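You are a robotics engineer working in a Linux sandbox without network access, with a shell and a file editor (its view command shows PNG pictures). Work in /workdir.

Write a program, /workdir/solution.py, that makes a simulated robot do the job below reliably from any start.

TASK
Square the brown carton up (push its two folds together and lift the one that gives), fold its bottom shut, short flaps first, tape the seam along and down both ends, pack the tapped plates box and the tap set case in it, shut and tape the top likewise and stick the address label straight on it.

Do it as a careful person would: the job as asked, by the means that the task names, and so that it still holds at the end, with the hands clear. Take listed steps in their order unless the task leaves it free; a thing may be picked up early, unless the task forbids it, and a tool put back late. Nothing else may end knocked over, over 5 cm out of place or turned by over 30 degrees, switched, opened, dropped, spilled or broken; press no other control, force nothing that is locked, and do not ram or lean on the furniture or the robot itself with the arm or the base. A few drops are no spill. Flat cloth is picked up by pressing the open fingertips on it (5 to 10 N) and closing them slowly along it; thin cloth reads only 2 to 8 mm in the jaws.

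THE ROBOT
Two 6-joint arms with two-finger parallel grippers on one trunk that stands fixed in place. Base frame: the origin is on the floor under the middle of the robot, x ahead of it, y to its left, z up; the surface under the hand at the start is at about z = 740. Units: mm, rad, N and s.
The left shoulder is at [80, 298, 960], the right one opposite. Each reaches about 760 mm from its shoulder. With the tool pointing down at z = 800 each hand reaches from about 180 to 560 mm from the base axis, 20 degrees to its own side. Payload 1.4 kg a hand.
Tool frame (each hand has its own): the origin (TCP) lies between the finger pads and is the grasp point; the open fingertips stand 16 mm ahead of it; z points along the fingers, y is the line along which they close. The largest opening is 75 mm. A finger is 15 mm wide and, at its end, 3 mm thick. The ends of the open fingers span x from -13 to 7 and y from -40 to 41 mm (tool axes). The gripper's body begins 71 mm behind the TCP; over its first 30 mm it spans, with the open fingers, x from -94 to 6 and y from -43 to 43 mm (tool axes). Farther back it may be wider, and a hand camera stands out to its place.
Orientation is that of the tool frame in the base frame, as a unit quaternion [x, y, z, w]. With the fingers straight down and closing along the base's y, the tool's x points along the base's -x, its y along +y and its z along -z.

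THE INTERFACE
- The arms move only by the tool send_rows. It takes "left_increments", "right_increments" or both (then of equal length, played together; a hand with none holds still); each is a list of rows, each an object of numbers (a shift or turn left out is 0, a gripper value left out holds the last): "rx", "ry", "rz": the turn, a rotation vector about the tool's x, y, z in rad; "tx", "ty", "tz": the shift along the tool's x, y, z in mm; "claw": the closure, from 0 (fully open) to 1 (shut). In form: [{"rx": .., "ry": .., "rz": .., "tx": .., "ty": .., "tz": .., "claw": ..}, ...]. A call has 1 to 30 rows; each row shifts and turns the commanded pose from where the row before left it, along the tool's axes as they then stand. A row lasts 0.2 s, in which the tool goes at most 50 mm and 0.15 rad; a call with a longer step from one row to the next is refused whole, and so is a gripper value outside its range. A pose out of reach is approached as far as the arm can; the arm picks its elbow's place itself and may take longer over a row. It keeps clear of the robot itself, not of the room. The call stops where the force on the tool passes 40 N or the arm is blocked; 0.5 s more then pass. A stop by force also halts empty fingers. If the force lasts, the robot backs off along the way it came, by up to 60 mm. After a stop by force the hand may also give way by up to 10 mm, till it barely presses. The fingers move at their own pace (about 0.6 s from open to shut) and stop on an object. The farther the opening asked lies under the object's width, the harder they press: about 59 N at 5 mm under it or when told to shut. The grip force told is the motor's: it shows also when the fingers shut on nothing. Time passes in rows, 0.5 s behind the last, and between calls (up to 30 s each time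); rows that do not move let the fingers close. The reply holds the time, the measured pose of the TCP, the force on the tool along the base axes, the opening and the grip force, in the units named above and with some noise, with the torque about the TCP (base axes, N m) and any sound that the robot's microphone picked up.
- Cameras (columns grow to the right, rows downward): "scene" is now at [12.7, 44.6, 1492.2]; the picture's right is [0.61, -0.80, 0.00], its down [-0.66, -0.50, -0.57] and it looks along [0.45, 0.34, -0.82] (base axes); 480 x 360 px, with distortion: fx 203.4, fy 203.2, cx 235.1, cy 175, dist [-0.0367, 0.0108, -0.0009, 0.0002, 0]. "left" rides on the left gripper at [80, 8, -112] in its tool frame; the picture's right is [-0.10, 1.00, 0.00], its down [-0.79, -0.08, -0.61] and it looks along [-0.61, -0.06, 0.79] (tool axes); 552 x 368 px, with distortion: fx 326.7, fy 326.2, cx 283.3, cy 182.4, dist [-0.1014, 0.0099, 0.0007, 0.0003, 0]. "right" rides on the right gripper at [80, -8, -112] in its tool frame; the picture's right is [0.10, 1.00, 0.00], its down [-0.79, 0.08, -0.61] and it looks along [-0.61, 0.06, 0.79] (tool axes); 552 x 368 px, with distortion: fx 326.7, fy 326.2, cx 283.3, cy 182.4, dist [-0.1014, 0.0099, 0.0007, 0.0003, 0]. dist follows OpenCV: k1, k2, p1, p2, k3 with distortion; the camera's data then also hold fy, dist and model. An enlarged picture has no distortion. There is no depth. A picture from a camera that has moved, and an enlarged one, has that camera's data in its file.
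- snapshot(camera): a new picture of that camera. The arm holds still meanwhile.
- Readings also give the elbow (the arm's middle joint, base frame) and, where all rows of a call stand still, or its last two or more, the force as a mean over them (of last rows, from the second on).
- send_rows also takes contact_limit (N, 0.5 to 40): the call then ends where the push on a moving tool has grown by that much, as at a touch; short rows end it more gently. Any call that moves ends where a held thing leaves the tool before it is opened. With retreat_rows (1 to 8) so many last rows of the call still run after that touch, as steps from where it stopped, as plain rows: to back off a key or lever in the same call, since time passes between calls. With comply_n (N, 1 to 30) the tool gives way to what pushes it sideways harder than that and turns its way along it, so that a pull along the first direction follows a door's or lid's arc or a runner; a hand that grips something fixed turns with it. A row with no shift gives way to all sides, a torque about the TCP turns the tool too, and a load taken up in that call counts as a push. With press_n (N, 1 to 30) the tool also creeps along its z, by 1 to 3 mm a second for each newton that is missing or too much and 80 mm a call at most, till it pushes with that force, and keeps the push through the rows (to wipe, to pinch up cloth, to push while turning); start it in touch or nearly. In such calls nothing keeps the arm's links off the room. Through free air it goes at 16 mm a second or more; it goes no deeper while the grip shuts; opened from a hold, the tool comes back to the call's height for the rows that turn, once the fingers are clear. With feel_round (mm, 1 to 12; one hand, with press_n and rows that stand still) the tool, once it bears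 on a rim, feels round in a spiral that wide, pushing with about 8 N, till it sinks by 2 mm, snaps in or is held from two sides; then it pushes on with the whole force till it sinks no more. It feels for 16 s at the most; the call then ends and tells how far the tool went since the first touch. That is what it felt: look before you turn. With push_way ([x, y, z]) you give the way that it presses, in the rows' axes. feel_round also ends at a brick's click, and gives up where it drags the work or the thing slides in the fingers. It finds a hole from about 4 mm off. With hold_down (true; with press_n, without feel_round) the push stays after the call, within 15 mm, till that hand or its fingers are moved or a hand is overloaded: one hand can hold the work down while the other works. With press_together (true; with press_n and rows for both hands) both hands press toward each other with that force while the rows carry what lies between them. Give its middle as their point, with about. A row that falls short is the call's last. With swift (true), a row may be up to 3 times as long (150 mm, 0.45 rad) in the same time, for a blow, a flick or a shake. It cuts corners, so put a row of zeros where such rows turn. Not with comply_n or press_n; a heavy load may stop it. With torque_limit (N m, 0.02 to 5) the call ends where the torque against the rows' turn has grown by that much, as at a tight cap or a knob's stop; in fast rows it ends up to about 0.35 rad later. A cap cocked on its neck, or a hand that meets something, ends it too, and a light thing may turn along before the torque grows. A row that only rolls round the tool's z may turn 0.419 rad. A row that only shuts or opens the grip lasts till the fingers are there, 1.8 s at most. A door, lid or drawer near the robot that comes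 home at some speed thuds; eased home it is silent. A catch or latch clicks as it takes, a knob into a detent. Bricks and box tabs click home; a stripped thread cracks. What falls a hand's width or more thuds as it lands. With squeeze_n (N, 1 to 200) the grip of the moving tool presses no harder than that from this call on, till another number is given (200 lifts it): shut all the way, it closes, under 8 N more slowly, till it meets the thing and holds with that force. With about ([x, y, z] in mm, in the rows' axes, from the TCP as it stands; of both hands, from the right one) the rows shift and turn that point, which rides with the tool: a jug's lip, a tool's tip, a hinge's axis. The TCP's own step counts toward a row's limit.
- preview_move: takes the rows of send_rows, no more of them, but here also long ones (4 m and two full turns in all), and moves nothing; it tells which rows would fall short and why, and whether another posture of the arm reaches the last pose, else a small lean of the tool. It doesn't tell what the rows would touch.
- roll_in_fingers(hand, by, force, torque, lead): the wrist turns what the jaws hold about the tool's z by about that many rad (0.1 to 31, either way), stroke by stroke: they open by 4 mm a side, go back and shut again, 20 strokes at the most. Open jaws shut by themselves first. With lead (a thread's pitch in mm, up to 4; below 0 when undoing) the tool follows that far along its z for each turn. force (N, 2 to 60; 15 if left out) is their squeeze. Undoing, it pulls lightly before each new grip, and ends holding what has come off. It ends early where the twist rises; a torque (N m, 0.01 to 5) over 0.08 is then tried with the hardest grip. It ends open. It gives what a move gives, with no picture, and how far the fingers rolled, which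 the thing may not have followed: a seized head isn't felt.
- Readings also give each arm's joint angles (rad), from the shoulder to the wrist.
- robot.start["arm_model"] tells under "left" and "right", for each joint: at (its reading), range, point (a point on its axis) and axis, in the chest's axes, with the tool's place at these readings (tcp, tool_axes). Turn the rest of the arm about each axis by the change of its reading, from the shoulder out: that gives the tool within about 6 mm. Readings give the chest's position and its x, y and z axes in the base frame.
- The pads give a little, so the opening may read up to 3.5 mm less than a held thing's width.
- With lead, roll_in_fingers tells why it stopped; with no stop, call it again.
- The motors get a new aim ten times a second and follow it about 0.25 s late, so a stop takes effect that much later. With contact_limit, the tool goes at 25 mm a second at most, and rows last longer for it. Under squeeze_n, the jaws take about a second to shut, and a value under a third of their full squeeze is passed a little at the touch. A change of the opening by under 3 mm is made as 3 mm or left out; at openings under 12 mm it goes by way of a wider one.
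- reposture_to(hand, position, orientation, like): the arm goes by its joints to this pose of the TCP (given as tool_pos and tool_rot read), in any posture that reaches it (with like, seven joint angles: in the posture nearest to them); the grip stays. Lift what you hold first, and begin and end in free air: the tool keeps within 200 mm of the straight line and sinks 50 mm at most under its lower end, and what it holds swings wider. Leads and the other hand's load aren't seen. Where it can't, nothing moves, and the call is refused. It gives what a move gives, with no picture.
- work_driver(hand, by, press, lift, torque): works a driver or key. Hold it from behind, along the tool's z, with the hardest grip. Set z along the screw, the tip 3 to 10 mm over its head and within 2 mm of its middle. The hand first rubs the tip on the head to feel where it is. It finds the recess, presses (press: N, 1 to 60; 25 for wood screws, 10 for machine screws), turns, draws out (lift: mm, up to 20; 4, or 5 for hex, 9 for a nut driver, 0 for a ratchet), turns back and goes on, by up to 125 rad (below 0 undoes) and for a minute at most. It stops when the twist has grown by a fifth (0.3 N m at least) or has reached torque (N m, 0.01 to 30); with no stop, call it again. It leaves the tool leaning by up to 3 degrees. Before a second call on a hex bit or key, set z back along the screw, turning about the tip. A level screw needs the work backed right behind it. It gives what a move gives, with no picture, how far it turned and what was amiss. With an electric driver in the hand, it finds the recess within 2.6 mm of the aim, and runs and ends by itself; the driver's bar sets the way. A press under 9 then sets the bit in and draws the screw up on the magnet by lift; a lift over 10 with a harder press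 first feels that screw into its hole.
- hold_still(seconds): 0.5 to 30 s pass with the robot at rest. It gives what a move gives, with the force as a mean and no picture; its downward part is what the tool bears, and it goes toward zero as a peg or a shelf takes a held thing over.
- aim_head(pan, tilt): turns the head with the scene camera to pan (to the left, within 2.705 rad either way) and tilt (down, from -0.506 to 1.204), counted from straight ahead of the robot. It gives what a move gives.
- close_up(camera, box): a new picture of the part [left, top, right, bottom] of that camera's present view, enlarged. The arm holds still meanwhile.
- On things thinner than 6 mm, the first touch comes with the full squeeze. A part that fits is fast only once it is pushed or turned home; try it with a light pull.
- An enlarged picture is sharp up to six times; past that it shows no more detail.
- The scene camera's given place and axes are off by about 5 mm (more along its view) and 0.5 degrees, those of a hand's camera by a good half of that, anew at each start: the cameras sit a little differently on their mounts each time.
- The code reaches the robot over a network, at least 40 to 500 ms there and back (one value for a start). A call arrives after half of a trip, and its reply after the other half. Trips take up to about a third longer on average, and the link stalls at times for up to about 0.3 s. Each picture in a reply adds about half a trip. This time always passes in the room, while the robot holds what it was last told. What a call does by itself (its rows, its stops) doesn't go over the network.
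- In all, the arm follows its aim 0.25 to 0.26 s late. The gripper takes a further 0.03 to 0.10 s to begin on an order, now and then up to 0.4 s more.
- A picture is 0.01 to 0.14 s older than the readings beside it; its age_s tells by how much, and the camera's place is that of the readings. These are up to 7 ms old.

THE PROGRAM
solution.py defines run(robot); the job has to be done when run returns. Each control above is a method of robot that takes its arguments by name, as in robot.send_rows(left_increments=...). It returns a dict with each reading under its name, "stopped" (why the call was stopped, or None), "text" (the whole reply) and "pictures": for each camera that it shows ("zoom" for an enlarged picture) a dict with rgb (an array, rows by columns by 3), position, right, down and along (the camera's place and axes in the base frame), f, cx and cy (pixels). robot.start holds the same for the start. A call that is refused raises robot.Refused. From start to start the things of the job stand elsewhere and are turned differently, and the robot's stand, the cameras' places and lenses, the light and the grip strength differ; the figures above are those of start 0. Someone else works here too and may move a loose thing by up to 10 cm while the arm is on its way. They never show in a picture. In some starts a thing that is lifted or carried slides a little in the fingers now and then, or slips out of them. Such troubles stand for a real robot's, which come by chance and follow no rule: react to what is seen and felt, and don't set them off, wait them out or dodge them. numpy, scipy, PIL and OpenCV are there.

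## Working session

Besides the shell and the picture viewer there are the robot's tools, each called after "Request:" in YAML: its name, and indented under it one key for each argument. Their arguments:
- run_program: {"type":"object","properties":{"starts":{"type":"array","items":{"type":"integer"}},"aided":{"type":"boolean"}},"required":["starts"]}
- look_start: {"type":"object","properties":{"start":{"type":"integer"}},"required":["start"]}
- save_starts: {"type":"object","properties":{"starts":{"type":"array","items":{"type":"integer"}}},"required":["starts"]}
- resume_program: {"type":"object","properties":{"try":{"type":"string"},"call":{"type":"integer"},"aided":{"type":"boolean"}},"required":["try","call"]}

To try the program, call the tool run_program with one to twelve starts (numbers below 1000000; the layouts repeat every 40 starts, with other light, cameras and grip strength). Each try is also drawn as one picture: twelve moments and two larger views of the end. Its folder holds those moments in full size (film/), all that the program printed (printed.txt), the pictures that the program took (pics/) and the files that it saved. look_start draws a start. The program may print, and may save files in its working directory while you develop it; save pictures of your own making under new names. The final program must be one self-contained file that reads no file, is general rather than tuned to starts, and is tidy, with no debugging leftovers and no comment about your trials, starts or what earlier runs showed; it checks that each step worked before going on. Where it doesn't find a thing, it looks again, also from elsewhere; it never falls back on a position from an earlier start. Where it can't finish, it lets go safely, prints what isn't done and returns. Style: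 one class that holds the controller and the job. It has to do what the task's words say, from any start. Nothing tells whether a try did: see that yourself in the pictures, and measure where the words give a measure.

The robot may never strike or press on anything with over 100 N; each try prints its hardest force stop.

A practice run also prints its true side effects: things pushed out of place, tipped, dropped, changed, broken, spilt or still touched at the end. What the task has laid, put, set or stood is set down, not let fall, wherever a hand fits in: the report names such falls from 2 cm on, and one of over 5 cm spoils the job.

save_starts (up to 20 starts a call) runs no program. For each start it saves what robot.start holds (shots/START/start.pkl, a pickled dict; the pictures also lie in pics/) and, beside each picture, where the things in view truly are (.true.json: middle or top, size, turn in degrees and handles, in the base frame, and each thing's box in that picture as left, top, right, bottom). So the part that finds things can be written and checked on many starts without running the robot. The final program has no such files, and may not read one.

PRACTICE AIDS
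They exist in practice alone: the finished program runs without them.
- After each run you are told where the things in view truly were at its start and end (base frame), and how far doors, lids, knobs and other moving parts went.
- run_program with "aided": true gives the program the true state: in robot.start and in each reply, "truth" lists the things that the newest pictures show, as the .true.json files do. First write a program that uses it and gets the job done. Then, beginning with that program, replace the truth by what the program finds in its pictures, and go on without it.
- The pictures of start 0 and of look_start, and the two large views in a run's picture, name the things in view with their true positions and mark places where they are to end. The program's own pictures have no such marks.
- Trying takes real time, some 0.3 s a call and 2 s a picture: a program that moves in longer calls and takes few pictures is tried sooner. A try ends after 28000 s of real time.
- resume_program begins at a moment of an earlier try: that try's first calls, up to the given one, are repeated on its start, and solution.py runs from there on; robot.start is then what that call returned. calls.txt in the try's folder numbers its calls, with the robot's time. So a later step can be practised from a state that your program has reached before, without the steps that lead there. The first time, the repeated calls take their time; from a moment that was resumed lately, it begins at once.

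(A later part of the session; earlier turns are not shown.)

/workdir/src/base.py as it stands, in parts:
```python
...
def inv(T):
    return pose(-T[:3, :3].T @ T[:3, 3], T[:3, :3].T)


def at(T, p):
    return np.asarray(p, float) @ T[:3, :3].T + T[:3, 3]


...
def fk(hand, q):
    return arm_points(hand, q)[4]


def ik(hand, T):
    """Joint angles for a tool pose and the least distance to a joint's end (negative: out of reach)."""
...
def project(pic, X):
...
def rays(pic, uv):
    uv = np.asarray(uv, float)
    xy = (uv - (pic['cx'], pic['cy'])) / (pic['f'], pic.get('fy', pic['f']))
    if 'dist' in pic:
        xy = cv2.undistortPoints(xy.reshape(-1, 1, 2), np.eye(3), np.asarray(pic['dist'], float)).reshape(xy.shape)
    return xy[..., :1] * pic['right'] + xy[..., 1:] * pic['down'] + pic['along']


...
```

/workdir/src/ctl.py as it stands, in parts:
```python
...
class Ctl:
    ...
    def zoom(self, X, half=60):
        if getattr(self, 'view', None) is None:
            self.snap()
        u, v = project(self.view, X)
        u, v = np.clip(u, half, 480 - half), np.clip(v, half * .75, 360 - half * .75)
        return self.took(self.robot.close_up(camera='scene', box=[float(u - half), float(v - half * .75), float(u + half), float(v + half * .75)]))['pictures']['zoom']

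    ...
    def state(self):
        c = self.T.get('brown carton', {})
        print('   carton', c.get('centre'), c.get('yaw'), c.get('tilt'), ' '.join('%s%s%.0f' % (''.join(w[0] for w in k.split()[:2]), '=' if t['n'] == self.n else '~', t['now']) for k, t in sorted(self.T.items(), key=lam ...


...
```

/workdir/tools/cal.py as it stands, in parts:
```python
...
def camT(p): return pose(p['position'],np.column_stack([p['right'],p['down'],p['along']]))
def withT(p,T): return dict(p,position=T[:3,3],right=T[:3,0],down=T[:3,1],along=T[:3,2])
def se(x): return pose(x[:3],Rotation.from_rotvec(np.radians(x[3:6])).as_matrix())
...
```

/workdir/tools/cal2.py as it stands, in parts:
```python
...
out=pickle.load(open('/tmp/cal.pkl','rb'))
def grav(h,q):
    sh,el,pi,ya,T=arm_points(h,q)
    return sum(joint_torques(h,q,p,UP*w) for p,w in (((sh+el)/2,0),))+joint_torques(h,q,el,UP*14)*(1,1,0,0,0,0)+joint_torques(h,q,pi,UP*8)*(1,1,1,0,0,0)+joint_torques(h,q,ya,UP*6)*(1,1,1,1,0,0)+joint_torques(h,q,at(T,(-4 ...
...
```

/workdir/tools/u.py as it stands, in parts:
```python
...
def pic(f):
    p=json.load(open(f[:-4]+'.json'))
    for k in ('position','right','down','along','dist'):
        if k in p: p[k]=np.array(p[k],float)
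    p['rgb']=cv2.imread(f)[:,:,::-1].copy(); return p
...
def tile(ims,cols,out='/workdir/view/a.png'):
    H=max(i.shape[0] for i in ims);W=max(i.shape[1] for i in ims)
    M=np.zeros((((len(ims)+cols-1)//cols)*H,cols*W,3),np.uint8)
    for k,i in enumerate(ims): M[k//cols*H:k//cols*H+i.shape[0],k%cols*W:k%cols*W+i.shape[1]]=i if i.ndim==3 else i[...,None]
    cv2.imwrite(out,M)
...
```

View /workdir/view/a.png

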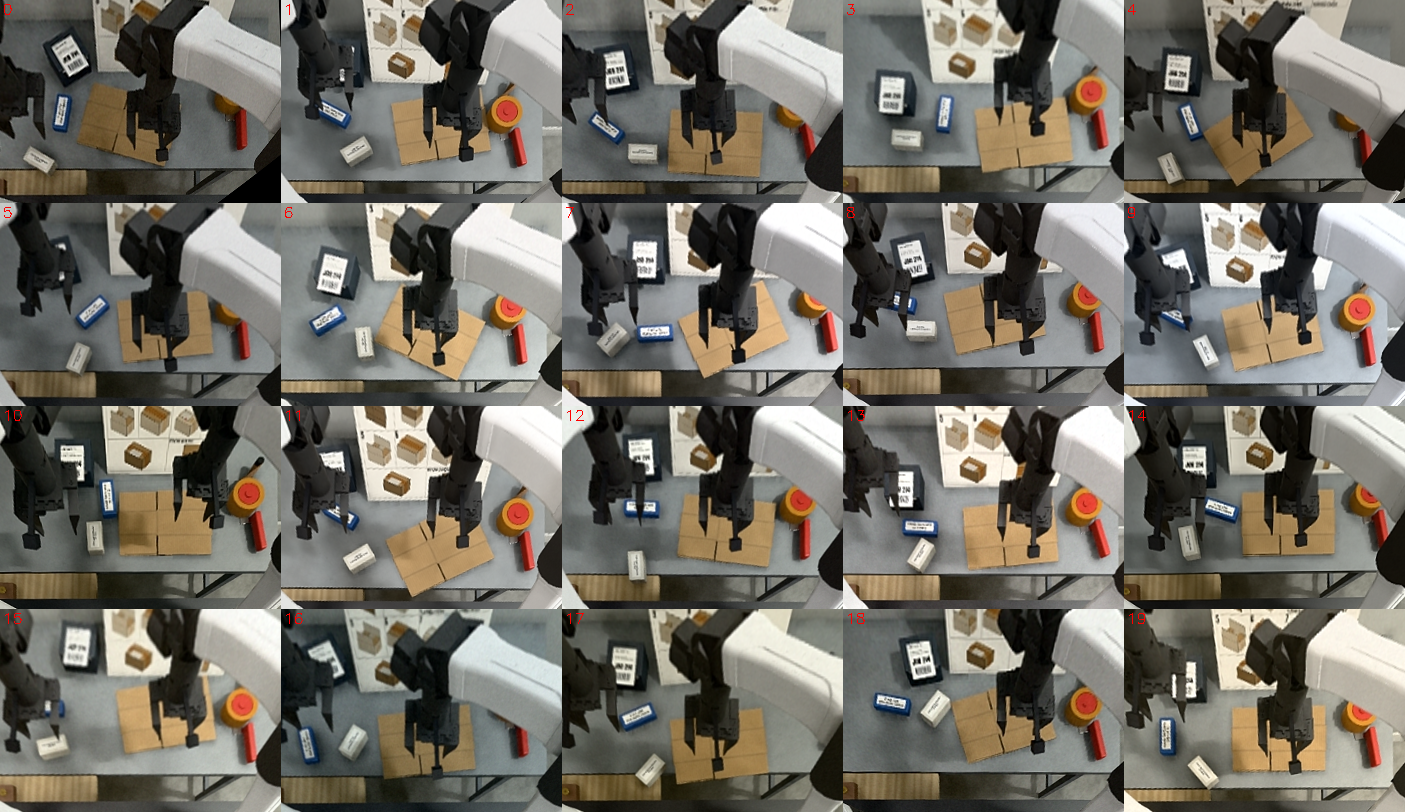

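```bash
cd /workdir && cat > tools/cal3.py <<'E'
exec(open('/workdir/tools/cal2.py').read().split('def fit')[0])
S=(19,1,2,9)
for s in S:
    for r in out[s]['rows']:r['q']=ik(r['h'],r['T'])[0];r['g']=grav(r['h'],r['q'])/1000
def fit(s,extra,show=False):
    D=out[s];F=D['F'];rows=D['rows']
    one=np.r_[[3]*6,2,2,2.5,.3,.3,.3,np.array([.1,.1,.1,1,1,1])*extra[0],np.array([.3]*6)*extra[1],np.array([1,2,2])*extra[2],np.ones(6)*extra[3]];n=len(one)
    sig=np.r_[4,4,7,.5,.5,.5,20,5,5,one,one]
    def model(x):
        x=x*sig;ref=withT(D['ref'],camT(D['ref'])@se(x[:6]));P=F@se(np.r_[0,0,x[6:9],0]);res=[];Ws=[]
        for r in rows:
            a=x[9:9+n] if r['h']==L else x[9+n:]
            W=fk(r['h'],r['q']+np.radians(a[:6]-a[12:18]*r['g']-a[18:24]*np.tanh(r['g']/0.1)+a[27:33]*(r['q']-(0,.2,1.8,.6,0,0))));Ws.append(W)
            d=rays(ref,r['uv0'][::3]);X=ref['position']+d*((P[:3,3]-ref['position'])@P[:3,2]/(d@P[:3,2]))[:,None]
            p=withT(r['p'],W@inv(r['T'])@camT(r['p'])@se(a[6:12]));p.update(f=p['f']*(1+a[24]/100),fy=p['fy']*(1+a[24]/100),cx=p['cx']+a[25],cy=p['cy']+a[26])
            res.append((project(p,X)-r['uv'][::3]).ravel())
        return np.concatenate(res),Ws,P,camT(ref)@inv(camT(D['ref']))
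    r=least_squares(lambda x:np.r_[model(x)[0]/.7,x],np.zeros(len(sig)),loss='soft_l1');x=r.x*sig;res,Ws,P,C=model(r.x)
    print(s,extra,'rms %.2f'%res.std(),end='; ')
    if show:
        print('leaf',P[:3,2]*100)
        for a in (x[9:9+n],x[9+n:]):print('   off',a[:6],'cam',a[6:9],'sag',a[12:18]*10,'bl',a[18:24]*10,'K',a[24:27],'gain',a[27:]*10)
    ims=[];Z=[pic(f) for f in sorted(glob.glob('/workdir/runs/039_start%d/pics/*zoom.png'%s))[3:]]
    for W,r in zip(Ws,rows):
        z=min(Z,key=lambda z:np.linalg.norm(project(z,r['T'][:3,3])-(240,179)));zc=withT(z,C@camT(z));uv=project(zc,at(W,[(7,0,16),(-5,0,16)]));o=uv.mean(0).astype(int)-22
        im=cv2.resize(z['rgb'][o[1]:o[1]+44,o[0]:o[0]+44,::-1],None,fx=3,fy=3,interpolation=cv2.INTER_CUBIC)
        for u in uv:cv2.circle(im,tuple(((u-o+.5)*3).astype(int)),2,(0,0,255),-1)
        if im.std()>25:ims.append(im)
    return (ims+[ims[0]*0]*10)[:10]
for e in ((0,0,0,0),(1,0,0,0),(0,1,0,0),(0,0,1,0),(0,0,0,1)):
    for s in S[:2]:fit(s,e)
    print()
tile(sum([fit(s,(1,1,1,0),True) for s in S],[]),10)
E
python3 tools/cal3.py
```

```text
19 (0, 0, 0, 0) rms 0.69; 1 (0, 0, 0, 0) rms 0.53; 
19 (1, 0, 0, 0) rms 0.60; 1 (1, 0, 0, 0) rms 0.44; 
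19 (0, 1, 0, 0) rms 0.63; 1 (0, 1, 0, 0) rms 0.51; 
19 (0, 0, 1, 0) rms 0.69; 1 (0, 0, 1, 0) rms 0.51; 
19 (0, 0, 0, 1) rms 0.61; 1 (0, 0, 0, 1) rms 0.46; 
19 (1, 1, 1, 0) rms 0.53; leaf [ 85.3  -0.5 -52.2]
   off [-1.   1.   0.   1.4  2.6 -0.6] cam [-1.5 -1.3 -1.4] sag [ 0.   0.2  0.2  3.6 15.2  1.9] bl [-0.   0.1  0.  -5.  -2.9  2.5] K [ 0.3 -0.1 -0.4] gain [-0. -0. -0.  0. -0.  0.]
   off [ 0.2 -1.6  2.3  0.1 -0.8 -0.8] cam [-0.8  1.2 -1.4] sag [ 0.   1.3 -1.2  8.7  8.9 -2.8] bl [-0.  -0.1  0.2  0.7  2.7 -4.2] K [-1.4  0.3 -0.7] gain [0. 0. 0. 0. 0. 0.]
1 (1, 1, 1, 0) rms 0.42; leaf [ 85.3  -3.4 -52.1]
   off [-1.5 -1.1  1.8 -2.6  0.7 -0.7] cam [ 2.1  1.1 -4.7] sag [ 0.   0.9 -0.1  3.5  9.5  1.5] bl [ 0.  -0.1  0.2 -1.8  0.4  1.6] K [ 0.1 -2.2 -0.9] gain [-0. -0.  0. -0.  0.  0.]
   off [-2.   0.   1.2  1.1  2.9 -1.1] cam [-1.   1.4 10.2] sag [ 0.   0.7 -0.5  8.4 16.  -0.5] bl [ 0.  -0.   0.1  0.8  0.8 -0.6] K [-0.9  1.2  0.7] gain [0. 0. 0. 0. 0. 0.]
2 (1, 1, 1, 0) rms 0.48; leaf [ 85.7  -1.6 -51.5]
   off [-0.8  0.8  0.4  0.5 -0.6 -0.1] cam [1.  2.3 4.5] sag [ 0.   0.2  0.3  2.1 -5.   0.1] bl [-0.   0.1  0.  -0.   2.5  0.2] K [0.4 0.2 0.1] gain [ 0.  0. -0. -0. -0. -0.]
   off [-0.3 -1.1  2.3  1.2 -1.3 -1.3] cam [-1.1 -0.6 -0.9] sag [-0.   1.  -1.   7.1 10.9  0.6] bl [-0.  -0.1  0.2  0.6  2.   0.5] K [-0.6  2.5  0. ] gain [0. 0. 0. 0. 0. 0.]
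9 (1, 1, 1, 0) rms 0.47; leaf [ 85.9  -3.3 -51.1]
   off [-0.  -1.3  1.  -1.9 -0.1  0.3] cam [1.3 1.7 1.1] sag [0.  0.9 0.2 3.8 7.7 1. ] bl [-0.  -0.1  0.1 -1.8  0.3  0.9] K [ 0.7 -2.1 -0.8] gain [-0.  0. -0. -0.  0.  0.]
   off [-0.2 -1.1  1.3 -2.   1.5 -4.9] cam [0.1 1.3 0.1] sag [ 0.   0.8 -0.4  3.3 -2.7  1.8] bl [-0.  -0.1  0.1  0.2  3.2  1.8] K [-0.2  1.3 -0.8] gain [0. 0. 0. 0. 0. 0.]
```

View /workdir/view/a.png

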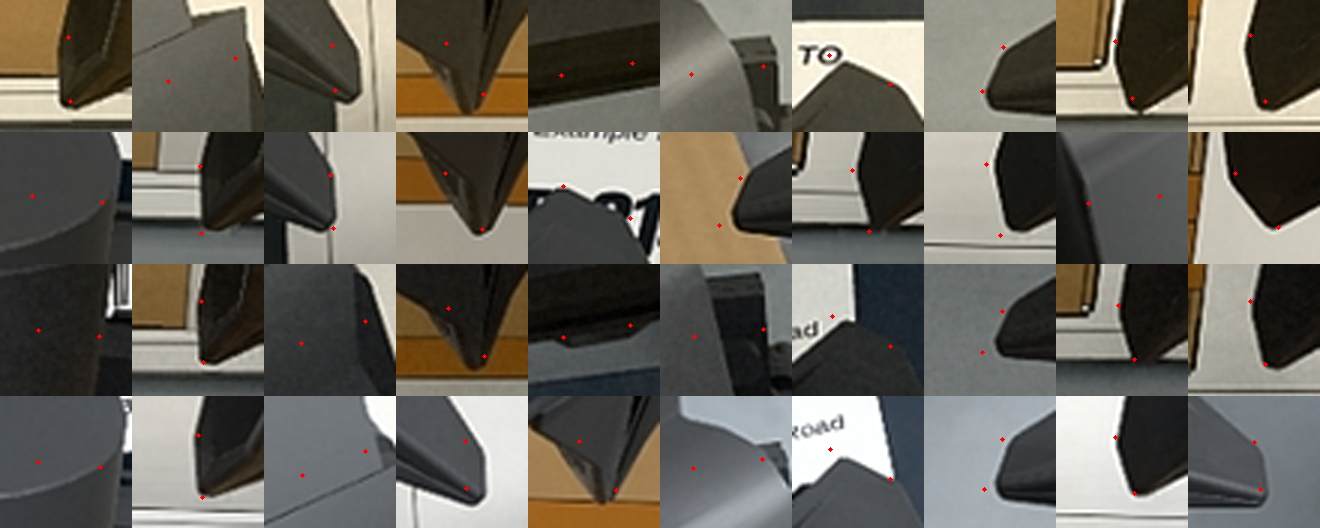

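```bash
cd /workdir
mkdir -p prog && cat > prog/10_geometry.py <<'E'
"""Squares a flat carton up, tapes its bottom, packs two items, tapes its top and labels it.

Lengths are in mm, forces in N, joint angles in rad and all other angles in degrees.
A pose is a 4 x 4 matrix; a solid is a list of boxes, each a pose with its three half sizes.
"""
import itertools

import cv2
import numpy as np
from scipy.ndimage import binary_fill_holes, map_coordinates
from scipy.optimize import least_squares
from scipy.spatial.distance import cdist
from scipy.spatial.transform import Rotation

L, R = 'left', 'right'
SIDE = {L: 1, R: -1}
OTHER = {L: R, R: L}
TABLE = 740.0
AHEAD, LEFT, UP = np.eye(3)
CORNERS = np.array(list(itertools.product((-1, 1), repeat=3)))


# Geometry

def vec(*parts):
    return np.array(parts, float)


def norm(v):
    return np.linalg.norm(v, axis=-1)


def unit(v):
    return np.asarray(v, float) / norm(v)


def sin(angle):
    return np.sin(np.radians(angle))


def cos(angle):
    return np.cos(np.radians(angle))


def bearing(v):
    return np.degrees(np.arctan2(v[1], v[0]))


def wrapped(angle, period=360):
    return (angle + period / 2) % period - period / 2


def rx(angle):
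    c, s = cos(angle), sin(angle)
    return np.array([[1, 0, 0], [0, c, -s], [0, s, c]])


def ry(angle):
    c, s = cos(angle), sin(angle)
    return np.array([[c, 0, s], [0, 1, 0], [-s, 0, c]])


def rz(angle):
    c, s = cos(angle), sin(angle)
    return np.array([[c, -s, 0], [s, c, 0], [0, 0, 1]])


def turn(degrees):
    return Rotation.from_rotvec(np.radians(degrees)).as_matrix()


def rotvec(rot):
    return Rotation.from_matrix(rot[:3, :3]).as_rotvec()


def pose(place=(0, 0, 0), rot=np.eye(3)):
    T = np.eye(4)
    T[:3, 3], T[:3, :3] = place, rot
    return T


def nudge(shift_and_turn):
    return pose(shift_and_turn[:3], turn(shift_and_turn[3:]))


def inv(T):
    return pose(-T[:3, :3].T @ T[:3, 3], T[:3, :3].T)


def at(T, points):
    return np.asarray(points, float) @ T[:3, :3].T + T[:3, 3]


def shifted(T, by):
    return pose(T[:3, 3] + by, T[:3, :3])


def between(A, B, part):
    return pose(A[:3, 3] + part * (B[:3, 3] - A[:3, 3]), A[:3, :3] @ turn(np.degrees(rotvec(inv(A) @ B)) * part))


def axes(z, x):
    """Tool orientation with the fingers along z and the camera's side toward x."""
    z = unit(z)
    x = unit(x - np.dot(x, z) * z)
    return np.column_stack([x, np.cross(z, x), z])


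def placed(T, solid):
    return [(T @ B, half) for B, half in solid]


def corners(solid):
    return np.array([at(B, CORNERS * half) for B, half in solid])


def balls_of(solid, step=20):
    """Points all through a solid, as balls without a radius."""
    grids = [at(B, list(itertools.product(*[np.linspace(-h, h, 2 + int(2 * h / step)) for h in half])))
             for B, half in solid]
    return np.pad(np.vstack(grids), ((0, 0), (0, 1)))


def gap(balls, solid):
    """The least distance of balls (x, y, z, radius) from a solid; below 0 where they reach into it."""
    frames, halves = np.array([B for B, _ in solid]), np.array([half for _, half in solid])
    out = abs((balls[:, :3] - frames[:, None, :3, 3]) @ frames[:, :3, :3]) - halves[:, None]
    return (norm(np.maximum(out, 0)) + np.minimum(out.max(-1), 0) - balls[:, 3]).min()


# The arms

JOINT_LOW = vec(-2.58, -1.535, 0.035, -1.535, -1.535, -2.059)
JOINT_HIGH = vec(2.58, 2.059, 3.054, 1.535, 1.535, 2.059)
UPPER_ARM, FOREARM, FOREARM_BEND = 264.0, np.hypot(245.0, 60.0), np.arctan2(60.0, 245.0)
STIFFNESS = vec(250, 250, 250, 14, 13, 9) * 1000  # of the motors, N mm a rad
SAG = np.radians(vec(0, 0.07, 0, 0.5, 0.9, 0)) / 1000  # of the links behind the motors, rad a N mm
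TIP = vec(0, 0, 15)


def base(hand):
    return vec(60, 300 * SIDE[hand], 960)


def arm_points(hand, q):
    """Shoulder, elbow, the wrist's pitch and yaw joints, and the tool's pose."""
    d = np.degrees(q)
    M = rz(d[0])
    shoulder = base(hand) + 20 * M[:, 0]
    M = M @ ry(d[1])
    elbow = shoulder + UPPER_ARM * M[:, 2]
    M = M @ ry(d[2] - 90)
    pitch = elbow + M @ vec(245, 0, 60)
    M = M @ ry(d[3])
    yaw = pitch + 74 * M[:, 0]
    M = M @ rz(d[4]) @ rx(d[5])
    return shoulder, elbow, pitch, yaw, pose(yaw + M @ vec(166.3, 0, -44), M @ ry(90))


def fk(hand, q):
    return arm_points(hand, q)[4]


def ik(hand, T):
    """Joint angles for a tool pose; out of reach, the elbow is straight."""
    wrist = at(T, (-44, 0, -166.3)) - base(hand)
    q0 = np.arctan2(wrist[1], wrist[0])
    M = rz(-np.degrees(q0)) @ T[:3, :3] @ ry(-90)
    slope = np.arctan2(-M[2, 0], M[0, 0])
    r, z = np.hypot(wrist[0], wrist[1]) - 20 - 74 * np.cos(slope), wrist[2] + 74 * np.sin(slope)
    bend = np.arccos(np.clip((r * r + z * z - UPPER_ARM ** 2 - FOREARM ** 2) / (2 * UPPER_ARM * FOREARM), -1, 1))
    q1 = np.arctan2(r, z) - np.arctan2(FOREARM * np.sin(bend), UPPER_ARM + FOREARM * np.cos(bend))
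    q2 = bend + FOREARM_BEND
    return vec(q0, q1, q2, slope - q1 - q2 + np.pi / 2, np.arcsin(np.clip(M[1, 0], -1, 1)),
               np.arctan2(-M[1, 2], M[1, 1]))


def torques(hand, q, point, force):
    """Joint torques with which the arm puts a force on the world at a point."""
    shoulder, elbow, pitch, yaw, T = arm_points(hand, q)
    side = vec(-np.sin(q[0]), np.cos(q[0]), 0)
    origins = np.array([base(hand), shoulder, elbow, pitch, yaw, yaw])
    joints = np.array([UP, side, side, side, np.cross(unit(yaw - pitch), side), T[:3, 2]])
    return (joints * np.cross(point - origins, force)).sum(1)


def sag(hand, q):
    """How far each link hangs behind its motor under the arm's own weight."""
    _, elbow, pitch, yaw, T = arm_points(hand, q)
    weights = ((elbow, 14, 2), (pitch, 8, 3), (yaw, 6, 4), (at(T, (-40, 0, -90)), 8, 6))
    return SAG * sum(torques(hand, q, point, UP * weight) * (np.arange(6) < n) for point, weight, n in weights)


def loaded(hand, T, *loads):
    """The command under which the soft arm stands at T while it exerts the loads (point, force)."""
    q = ik(hand, T)
    return fk(hand, q + sum(torques(hand, q, point, force) for point, force in loads) * (1 / STIFFNESS + SAG))


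def tip_pose(point, rot, tip=TIP):
    return pose(point - rot @ tip, rot)


def eased(hand, T):
    """The pose, leant outward about the fingertips as far as the arm needs to reach it in comfort."""
    point = at(T, TIP)
    side = unit(np.cross(point - base(hand), UP))
    for lean in range(60):
        leant = tip_pose(point, turn(side * lean) @ T[:3, :3])
        q = ik(hand, leant)
        if q[2] > 0.7 and q[3] < 1.42:
            break
    return leant


FINGER = np.array([(x, y, z, 0)
                   for z, back, thick in ((15, -5, 2), (0, -17, 4.5), (-13, -28, 7), (-28, -42, 15),
                                          (-42, -55, 22), (-56, -97, 30))
                   for x in np.linspace(back, 7, 2 + (7 - back) // 24) for y in (0, thick)])
PALM = np.array([(x, y, -85, 15) for x in (-85, -58, -31, -5) for y in (-37, -12, 12, 37)]
                + [(-44, 0, z, 30) for z in (-115, -135, -155)] + [(-85, 0, -108, 14)]
                + [(x, 0, -125, 5) for x in range(-5, 75, 12)] + [(87, 0, -122, 19)])


def arm_balls(hand, q, opening, load=np.zeros((0, 4))):
    """The arm, its hand and what that holds (balls in the tool's frame), as balls."""
    shoulder, elbow, pitch, yaw, T = arm_points(hand, q)
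    finger = FINGER + (0, opening / 2, 0, 0)
    tool = np.vstack([finger, finger * (1, -1, 1, 1), PALM, load])
    tool[:, :3] = at(T, tool[:, :3])
    side = vec(-np.sin(q[0]), np.cos(q[0]), 0)
    back = np.cross(unit(yaw - pitch), side)
    links = ([(*(yaw + back * k), 32) for k in (0, 30, 55)] + [(*(pitch + side * k), 33) for k in (-15, 15)]
             + [(*((pitch + yaw) / 2 + back * 30), 30)]
             + [(*point, 36) for point in np.linspace(elbow, pitch, 8)]
             + [(*point, 42) for point in np.linspace(shoulder, elbow, 7)[2:]])
    return np.vstack([tool, links])


# The things. Each has a state that begins with x, y and yaw.

ROBOT = [(pose((0, 0, 600)), vec(148, 400, 293)), (pose((-40, 0, 1200)), vec(110, 110, 400))]
TABLE_TOP = [(pose((500, 0, TABLE - 50)), vec(600, 1200, 50))]
ITEMS = {'tap set case': vec(125, 50, 28), 'tapped plates box': vec(100, 52, 45)}
LABEL, LABEL_LEVEL = vec(114, 76, 0.2), 815.0
LEAFLET_LEAN = 31
HALF_LENGTH, HALF_WIDTH, LONG_HINGE, SHORT_HINGE, FLAP, CARD = 102, 72, 46, 42, 70, 3.6
# The carton's state goes on with its roll about its length (0 upright, 180 bottom up), its shear (88 when
# flat) and the folds of its flaps: long +x, long -x, short +y, short -y, of the top and then of the bottom.
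ROLL, SHEAR, TOP, BOTTOM = 3, 4, slice(5, 9), slice(9, 13)


def on_table(state, height=0.0):
    return pose((state[0], state[1], TABLE + height), rz(state[2]))


def carton_frame(state):
    """The middle of the walls, with x across the carton, y along it and z toward its top."""
    lying = max(HALF_WIDTH * cos(state[SHEAR]), 4.5) + CARD / 2
    height = (LONG_HINGE + CARD / 2, lying, LONG_HINGE + FLAP, lying)[int(round(state[ROLL] / 90)) % 4]
    return on_table(state, height) @ pose(rot=ry(state[ROLL]))


def carton_solid(state):
    shear = state[SHEAR]
    length, width = vec(HALF_LENGTH, HALF_WIDTH) - 2 * (1 - cos(shear))
    across = vec(max(width * cos(shear), 4.5), width * sin(shear), 0)
    walls = [(pose(across), length, LONG_HINGE), (pose(-across, rz(180)), length, LONG_HINGE),
             (pose(LEFT * length, rz(90 + shear)), width, SHORT_HINGE),
             (pose(-LEFT * length, rz(270 + shear)), width, SHORT_HINGE)]
    solid = []
    for (wall, half, hinge), top, bottom in zip(walls, state[TOP], state[BOTTOM]):
        solid.append((wall, vec(CARD / 2, half, hinge)))
        for end, fold in ((1, top), (-1, bottom)):
            flap = wall @ pose(UP * end * hinge, ry(-end * fold)) @ pose(UP * end * FLAP / 2)
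            solid.append((flap, vec(CARD / 2, half - 3, FLAP / 2)))
    return placed(carton_frame(state), solid)


# The gun's frame lies in its roller, with x along the handle and y toward the side of the roll.
ROLLER, TAPE_ROLL, GUN_MIDDLE, GUN_WEIGHT = 12, vec(-104, 57, 0), vec(-120, 48, 0), 4.0
GUN_BODY = ([(pose((-235, 33, 0)), vec(60, 12, 15))]
            + [(pose(TAPE_ROLL, rz(angle)), vec(54.2, 9.5, 24)) for angle in range(0, 180, 20)])
GUN_HEAD = [(pose(), vec(12, 12, 27)), (pose((-40, 25, 0)), vec(32, 22, 28))]


def gun_frame(state):
    """For the gun lying on the table; its state gives the middle of the roll."""
    return on_table(state, 29) @ pose(-TAPE_ROLL)


def leaflet_frame(state):
    """The middle of the sheet, with z out of its face; its state gives the middle of its foot."""
    return on_table(state, 3) @ pose(rot=ry(LEAFLET_LEAN - 90)) @ pose((150, 0, 0))


def shape(name, state):
    """The part of a thing that is known by its colour."""
    if name == 'carton':
        return carton_solid(state)
    if name == 'gun':
        return placed(gun_frame(state), GUN_BODY)
    if name == 'label':
        return [(on_table(state, LABEL_LEVEL - TABLE), LABEL / 2)]
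    if name == 'leaflet':
        return [(leaflet_frame(state), vec(150, 210, 1))]
    return [(on_table(state, ITEMS[name][2] / 2), ITEMS[name] / 2)]


def bulk(name, state):
    """The room that a thing takes, with its feeder or stand."""
    if name == 'gun':
        return placed(gun_frame(state), GUN_BODY + GUN_HEAD)
    if name == 'label':
        return shape(name, state) + [(on_table(state) @ pose((26, 0, 37)), vec(59, 60, 37))]
    if name == 'leaflet':
        return [(leaflet_frame(state) @ pose((0, 0, -40)), vec(150, 210, 41))]
    return shape(name, state)

E
cat > prog/30_motion.py <<'E'

class Packer:
    """Drives the robot through the job."""

    def __init__(self, robot):
        self.robot = robot
        self.readings = dict(robot.start)
        self.heard = ''
        self.random = np.random.default_rng(0)
        self.joint_errors = {hand: np.zeros(6) for hand in SIDE}
        self.scene_error = np.eye(4)
        self.sent = {hand: self.read_pose(hand) for hand in SIDE}
        self.loads = {hand: np.zeros((0, 4)) for hand in SIDE}
        self.things = {}
        self.overview = self.table_colour = self.leaflet_picture = None
        self.gun_home = self.gun_grip = None

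    # Readings and rows. All poses are true ones; only read_pose and sent are in the motors' terms.

    def call(self, control, **arguments):
        reply = getattr(self.robot, control)(**arguments)
        self.readings.update(reply)
        self.heard += str(reply.get('heard') or '')
        return reply

    def read_pose(self, hand):
        rot = Rotation.from_quat(self.readings[hand + '_tool_rot']).as_matrix()
        return pose(self.readings[hand + '_tool_pos'], rot)

    def opening(self, hand):
        return self.readings[hand + '_opening']

    def true_pose(self, hand, read):
        q = ik(hand, read)
        return fk(hand, q + self.joint_errors[hand] - sag(hand, q))

    def tool(self, hand):
        return self.true_pose(hand, self.read_pose(hand))

    def aim(self, hand):
        return self.true_pose(hand, self.sent[hand])

    def slack(self, hand, T):
        """How many degrees the nearest joint is from its end at a pose."""
        q = ik(hand, T)
        read = q - self.joint_errors[hand]
        elbow = min(q[2], read[2]) - FOREARM_BEND - 0.2
        return np.degrees(min((read - JOINT_LOW).min(), (JOINT_HIGH - read).min(), elbow))

    def play(self, paths, openings=None, **options):
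        """Sends each hand through its poses, one a row."""
        for first in range(0, max(map(len, paths.values())), 30):
            arguments = {}
            for hand, path in paths.items():
                rows = arguments[hand + '_increments'] = []
                for T in path[first:first + 30]:
                    q = ik(hand, T) - self.joint_errors[hand]
                    goal = fk(hand, q + sag(hand, q + sag(hand, q)))
                    step = inv(self.sent[hand]) @ goal
                    rows.append(dict(zip(('rx', 'ry', 'rz', 'tx', 'ty', 'tz'), np.r_[rotvec(step), step[:3, 3]].tolist())))
                    if openings and hand in openings:
                        rows[-1]['claw'] = float(np.clip(1 - openings[hand] / 75, 0, 1))
                    self.sent[hand] = goal
            try:
                reply = self.call('send_rows', **arguments, **options)
                trouble = reply['stopped'] or ('out of reach' in reply['text'] and 'a pose was out of reach')
            except self.robot.Refused as refusal:
                trouble = str(refusal)
            if trouble:
                self.sent.update({hand: self.read_pose(hand) for hand in paths})
                raise RuntimeError(trouble)

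    def move(self, goals, speed=150, openings=None, **options):
        """Takes the hands in step along straight lines, each to a pose or through a list of them."""
        goals = {hand: goal if isinstance(goal, list) else [goal] for hand, goal in goals.items()}
        paths = {hand: [self.aim(hand)] for hand in goals}
        for leg in range(max(map(len, goals.values()))):
            ends = {hand: (paths[hand][-1], goal[min(leg, len(goal) - 1)]) for hand, goal in goals.items()}
            steps = [inv(A) @ B for A, B in ends.values()]
            count = 1 + int(max(max(norm(D[:3, 3]) / (0.2 * speed), norm(rotvec(D)) / 0.12) for D in steps))
            for hand, (A, B) in ends.items():
                paths[hand] += [between(A, B, (row + 1) / count) for row in range(count)]
        self.play({hand: path[1:] for hand, path in paths.items()}, openings, **options)

    def push_on(self, goals, **options):
        """Like move, but the joints keep the tension that they have, so a hand under load gets there."""
        most = vec(0.02, 0.025, 0.025, 0.22, 0.22, 0.15)
        tensed = {}
        for hand, goal in goals.items():
            tension = np.clip(ik(hand, self.aim(hand)) - ik(hand, self.tool(hand)), -most, most)
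            tensed[hand] = [fk(hand, ik(hand, T) + tension) for T in (goal if isinstance(goal, list) else [goal])]
        self.move(tensed, **options)

    def relax(self, *hands):
        self.move({hand: self.tool(hand) for hand in hands}, speed=80)

    def grip(self, hand, opening, squeeze=200):
        self.play({hand: [self.aim(hand)] * 6}, {hand: opening}, squeeze_n=squeeze)
        return self.opening(hand)

    def wait(self, seconds):
        self.call('hold_still', seconds=seconds)

    # Ways through free air

    def obstacles(self, *but):
        return ROBOT + sum((bulk(name, state) for name, state in self.things.items() if name not in but), [])

    def balls(self, hand, T=None, opening=None):
        q = ik(hand, self.tool(hand) if T is None else T)
        return arm_balls(hand, q, self.opening(hand) if opening is None else opening, self.loads[hand])

    def room(self, hand, poses, opening, solid):
        """How well a hand gets through poses: its least gap from a solid, cut where a joint nears its end."""
        slack = min(self.slack(hand, T) for T in poses)
        if slack < 0:
            return slack - 100
        return min(2 * slack, min(gap(self.balls(hand, T, opening), solid) for T in poses))

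    def route(self, hand, goal, opening):
        """Joint angles that lead a hand to a pose past all that is known, by few and short detours."""
        solid, other = self.obstacles() + TABLE_TOP, self.balls(OTHER[hand])

        def clearance(q):
            balls = arm_balls(hand, q, opening, self.loads[hand])
            return min(gap(balls, solid), (cdist(balls[:, :3], other[:, :3]) - balls[:, 3:] - other[:, 3]).min() - 15)

        def free(a, b):
            for q in np.linspace(a, b, 2 + int(abs(b - a) @ reach / 20)):
                if clearance(q) < min(22, *(near - 3 + abs(q - end) @ reach / 12 for end, near in ends)):
                    return False
            return True

        reach = vec(400, 400, 330, 240, 180, 100)
        start, end = ik(hand, self.aim(hand)), ik(hand, goal)
        ends = [(start, clearance(start)), (end, clearance(end))]
        if free(start, end):
            return [start, end]
        trees = [[start]], [[end]]
        for attempt in range(1500):
            grown, met = trees[attempt % 2], trees[1 - attempt % 2]
            way = grown[int(len(grown) * self.random.random() ** 3)]
            via = way[-1] + self.random.normal(0, self.random.uniform(20, 130) / reach)
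            via = np.clip(via, np.maximum(JOINT_LOW + 0.15, (-1.3, -0.4, 0.7, -2, -1.3, -3)), JOINT_HIGH - 0.2)
            if np.allclose(ik(hand, fk(hand, via)), via) and clearance(via) > 22 and free(way[-1], via):
                grown.append(way + [via])
                for rest in met[:1] + sorted(met[1:], key=lambda w: abs(w[-1] - via) @ reach)[:2]:
                    if free(via, rest[-1]):
                        return (grown[-1] + rest[::-1])[::-1 if attempt % 2 else 1]
        raise RuntimeError(f'the {hand} hand finds no free way')

    def travel(self, hand, goal, opening=None):
        """Takes a hand through free air to a pose."""
        way = self.route(hand, goal, max(self.opening(hand), opening or 0))
        path = []
        for a, b in zip(way, way[1:]):
            fine = [fk(hand, q) for q in np.linspace(a, b, 21)]
            steps = [inv(A) @ B for A, B in zip(fine, fine[1:])]
            count = 1 + int(20 * max(max(norm(D[:3, 3]) / 42, norm(rotvec(D)) / 0.13) for D in steps))
            path += [fk(hand, q) for q in np.linspace(a, b, count + 1)]
        self.play({hand: path}, None if opening is None else {hand: opening})

    def stand_clear(self, *hands):
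        """Takes the hands out of the scene camera's view of the table."""
        for hand in hands or SIDE:
            goal = fk(hand, vec(0.75 * SIDE[hand], -0.05, 1.75, 1.2, 0, 0))
            if norm(goal[:3, 3] - self.aim(hand)[:3, 3]) > 30:
                self.travel(hand, goal)

E
python3 - <<'E'
exec(open('/workdir/tools/u.py').read())
p=pic('/workdir/runs/039_start19/pics/004_zoom.png');print({k:v for k,v in p.items() if k!='rgb'})
p=pic('/workdir/runs/039_start19/pics/003_scene.png');print({k:v for k,v in p.items() if k!='rgb'});print(project(p,[(220,480,740),(220,-520,740),(850,0,1005),(700,400,800)]))
E
```

```text
{'position': array([  28.8,   -0. , 1493.4]), 'right': array([ 0., -1.,  0.]), 'down': array([-0.8, -0. , -0.6]), 'along': array([ 0.6,  0. , -0.8]), 'f': 691.4, 'cx': 184.9, 'cy': 305.5, 'age_s': 0.023}
{'position': array([  28.7,   -0. , 1493.4]), 'right': array([ 0., -1.,  0.]), 'down': array([-0.8, -0. , -0.6]), 'along': array([ 0.6,  0. , -0.8]), 'f': 219.4, 'cx': 235.1, 'cy': 175.0, 'fy': 219.2, 'dist': array([-0.,  0., -0.,  0.,  0.]), 'model': 'radial', 'age_s': 0.045}
[[ 92.5 258.7]
 [389.5 258.6]
 [235.1  79.2]
 [143.8 142.3]]
```

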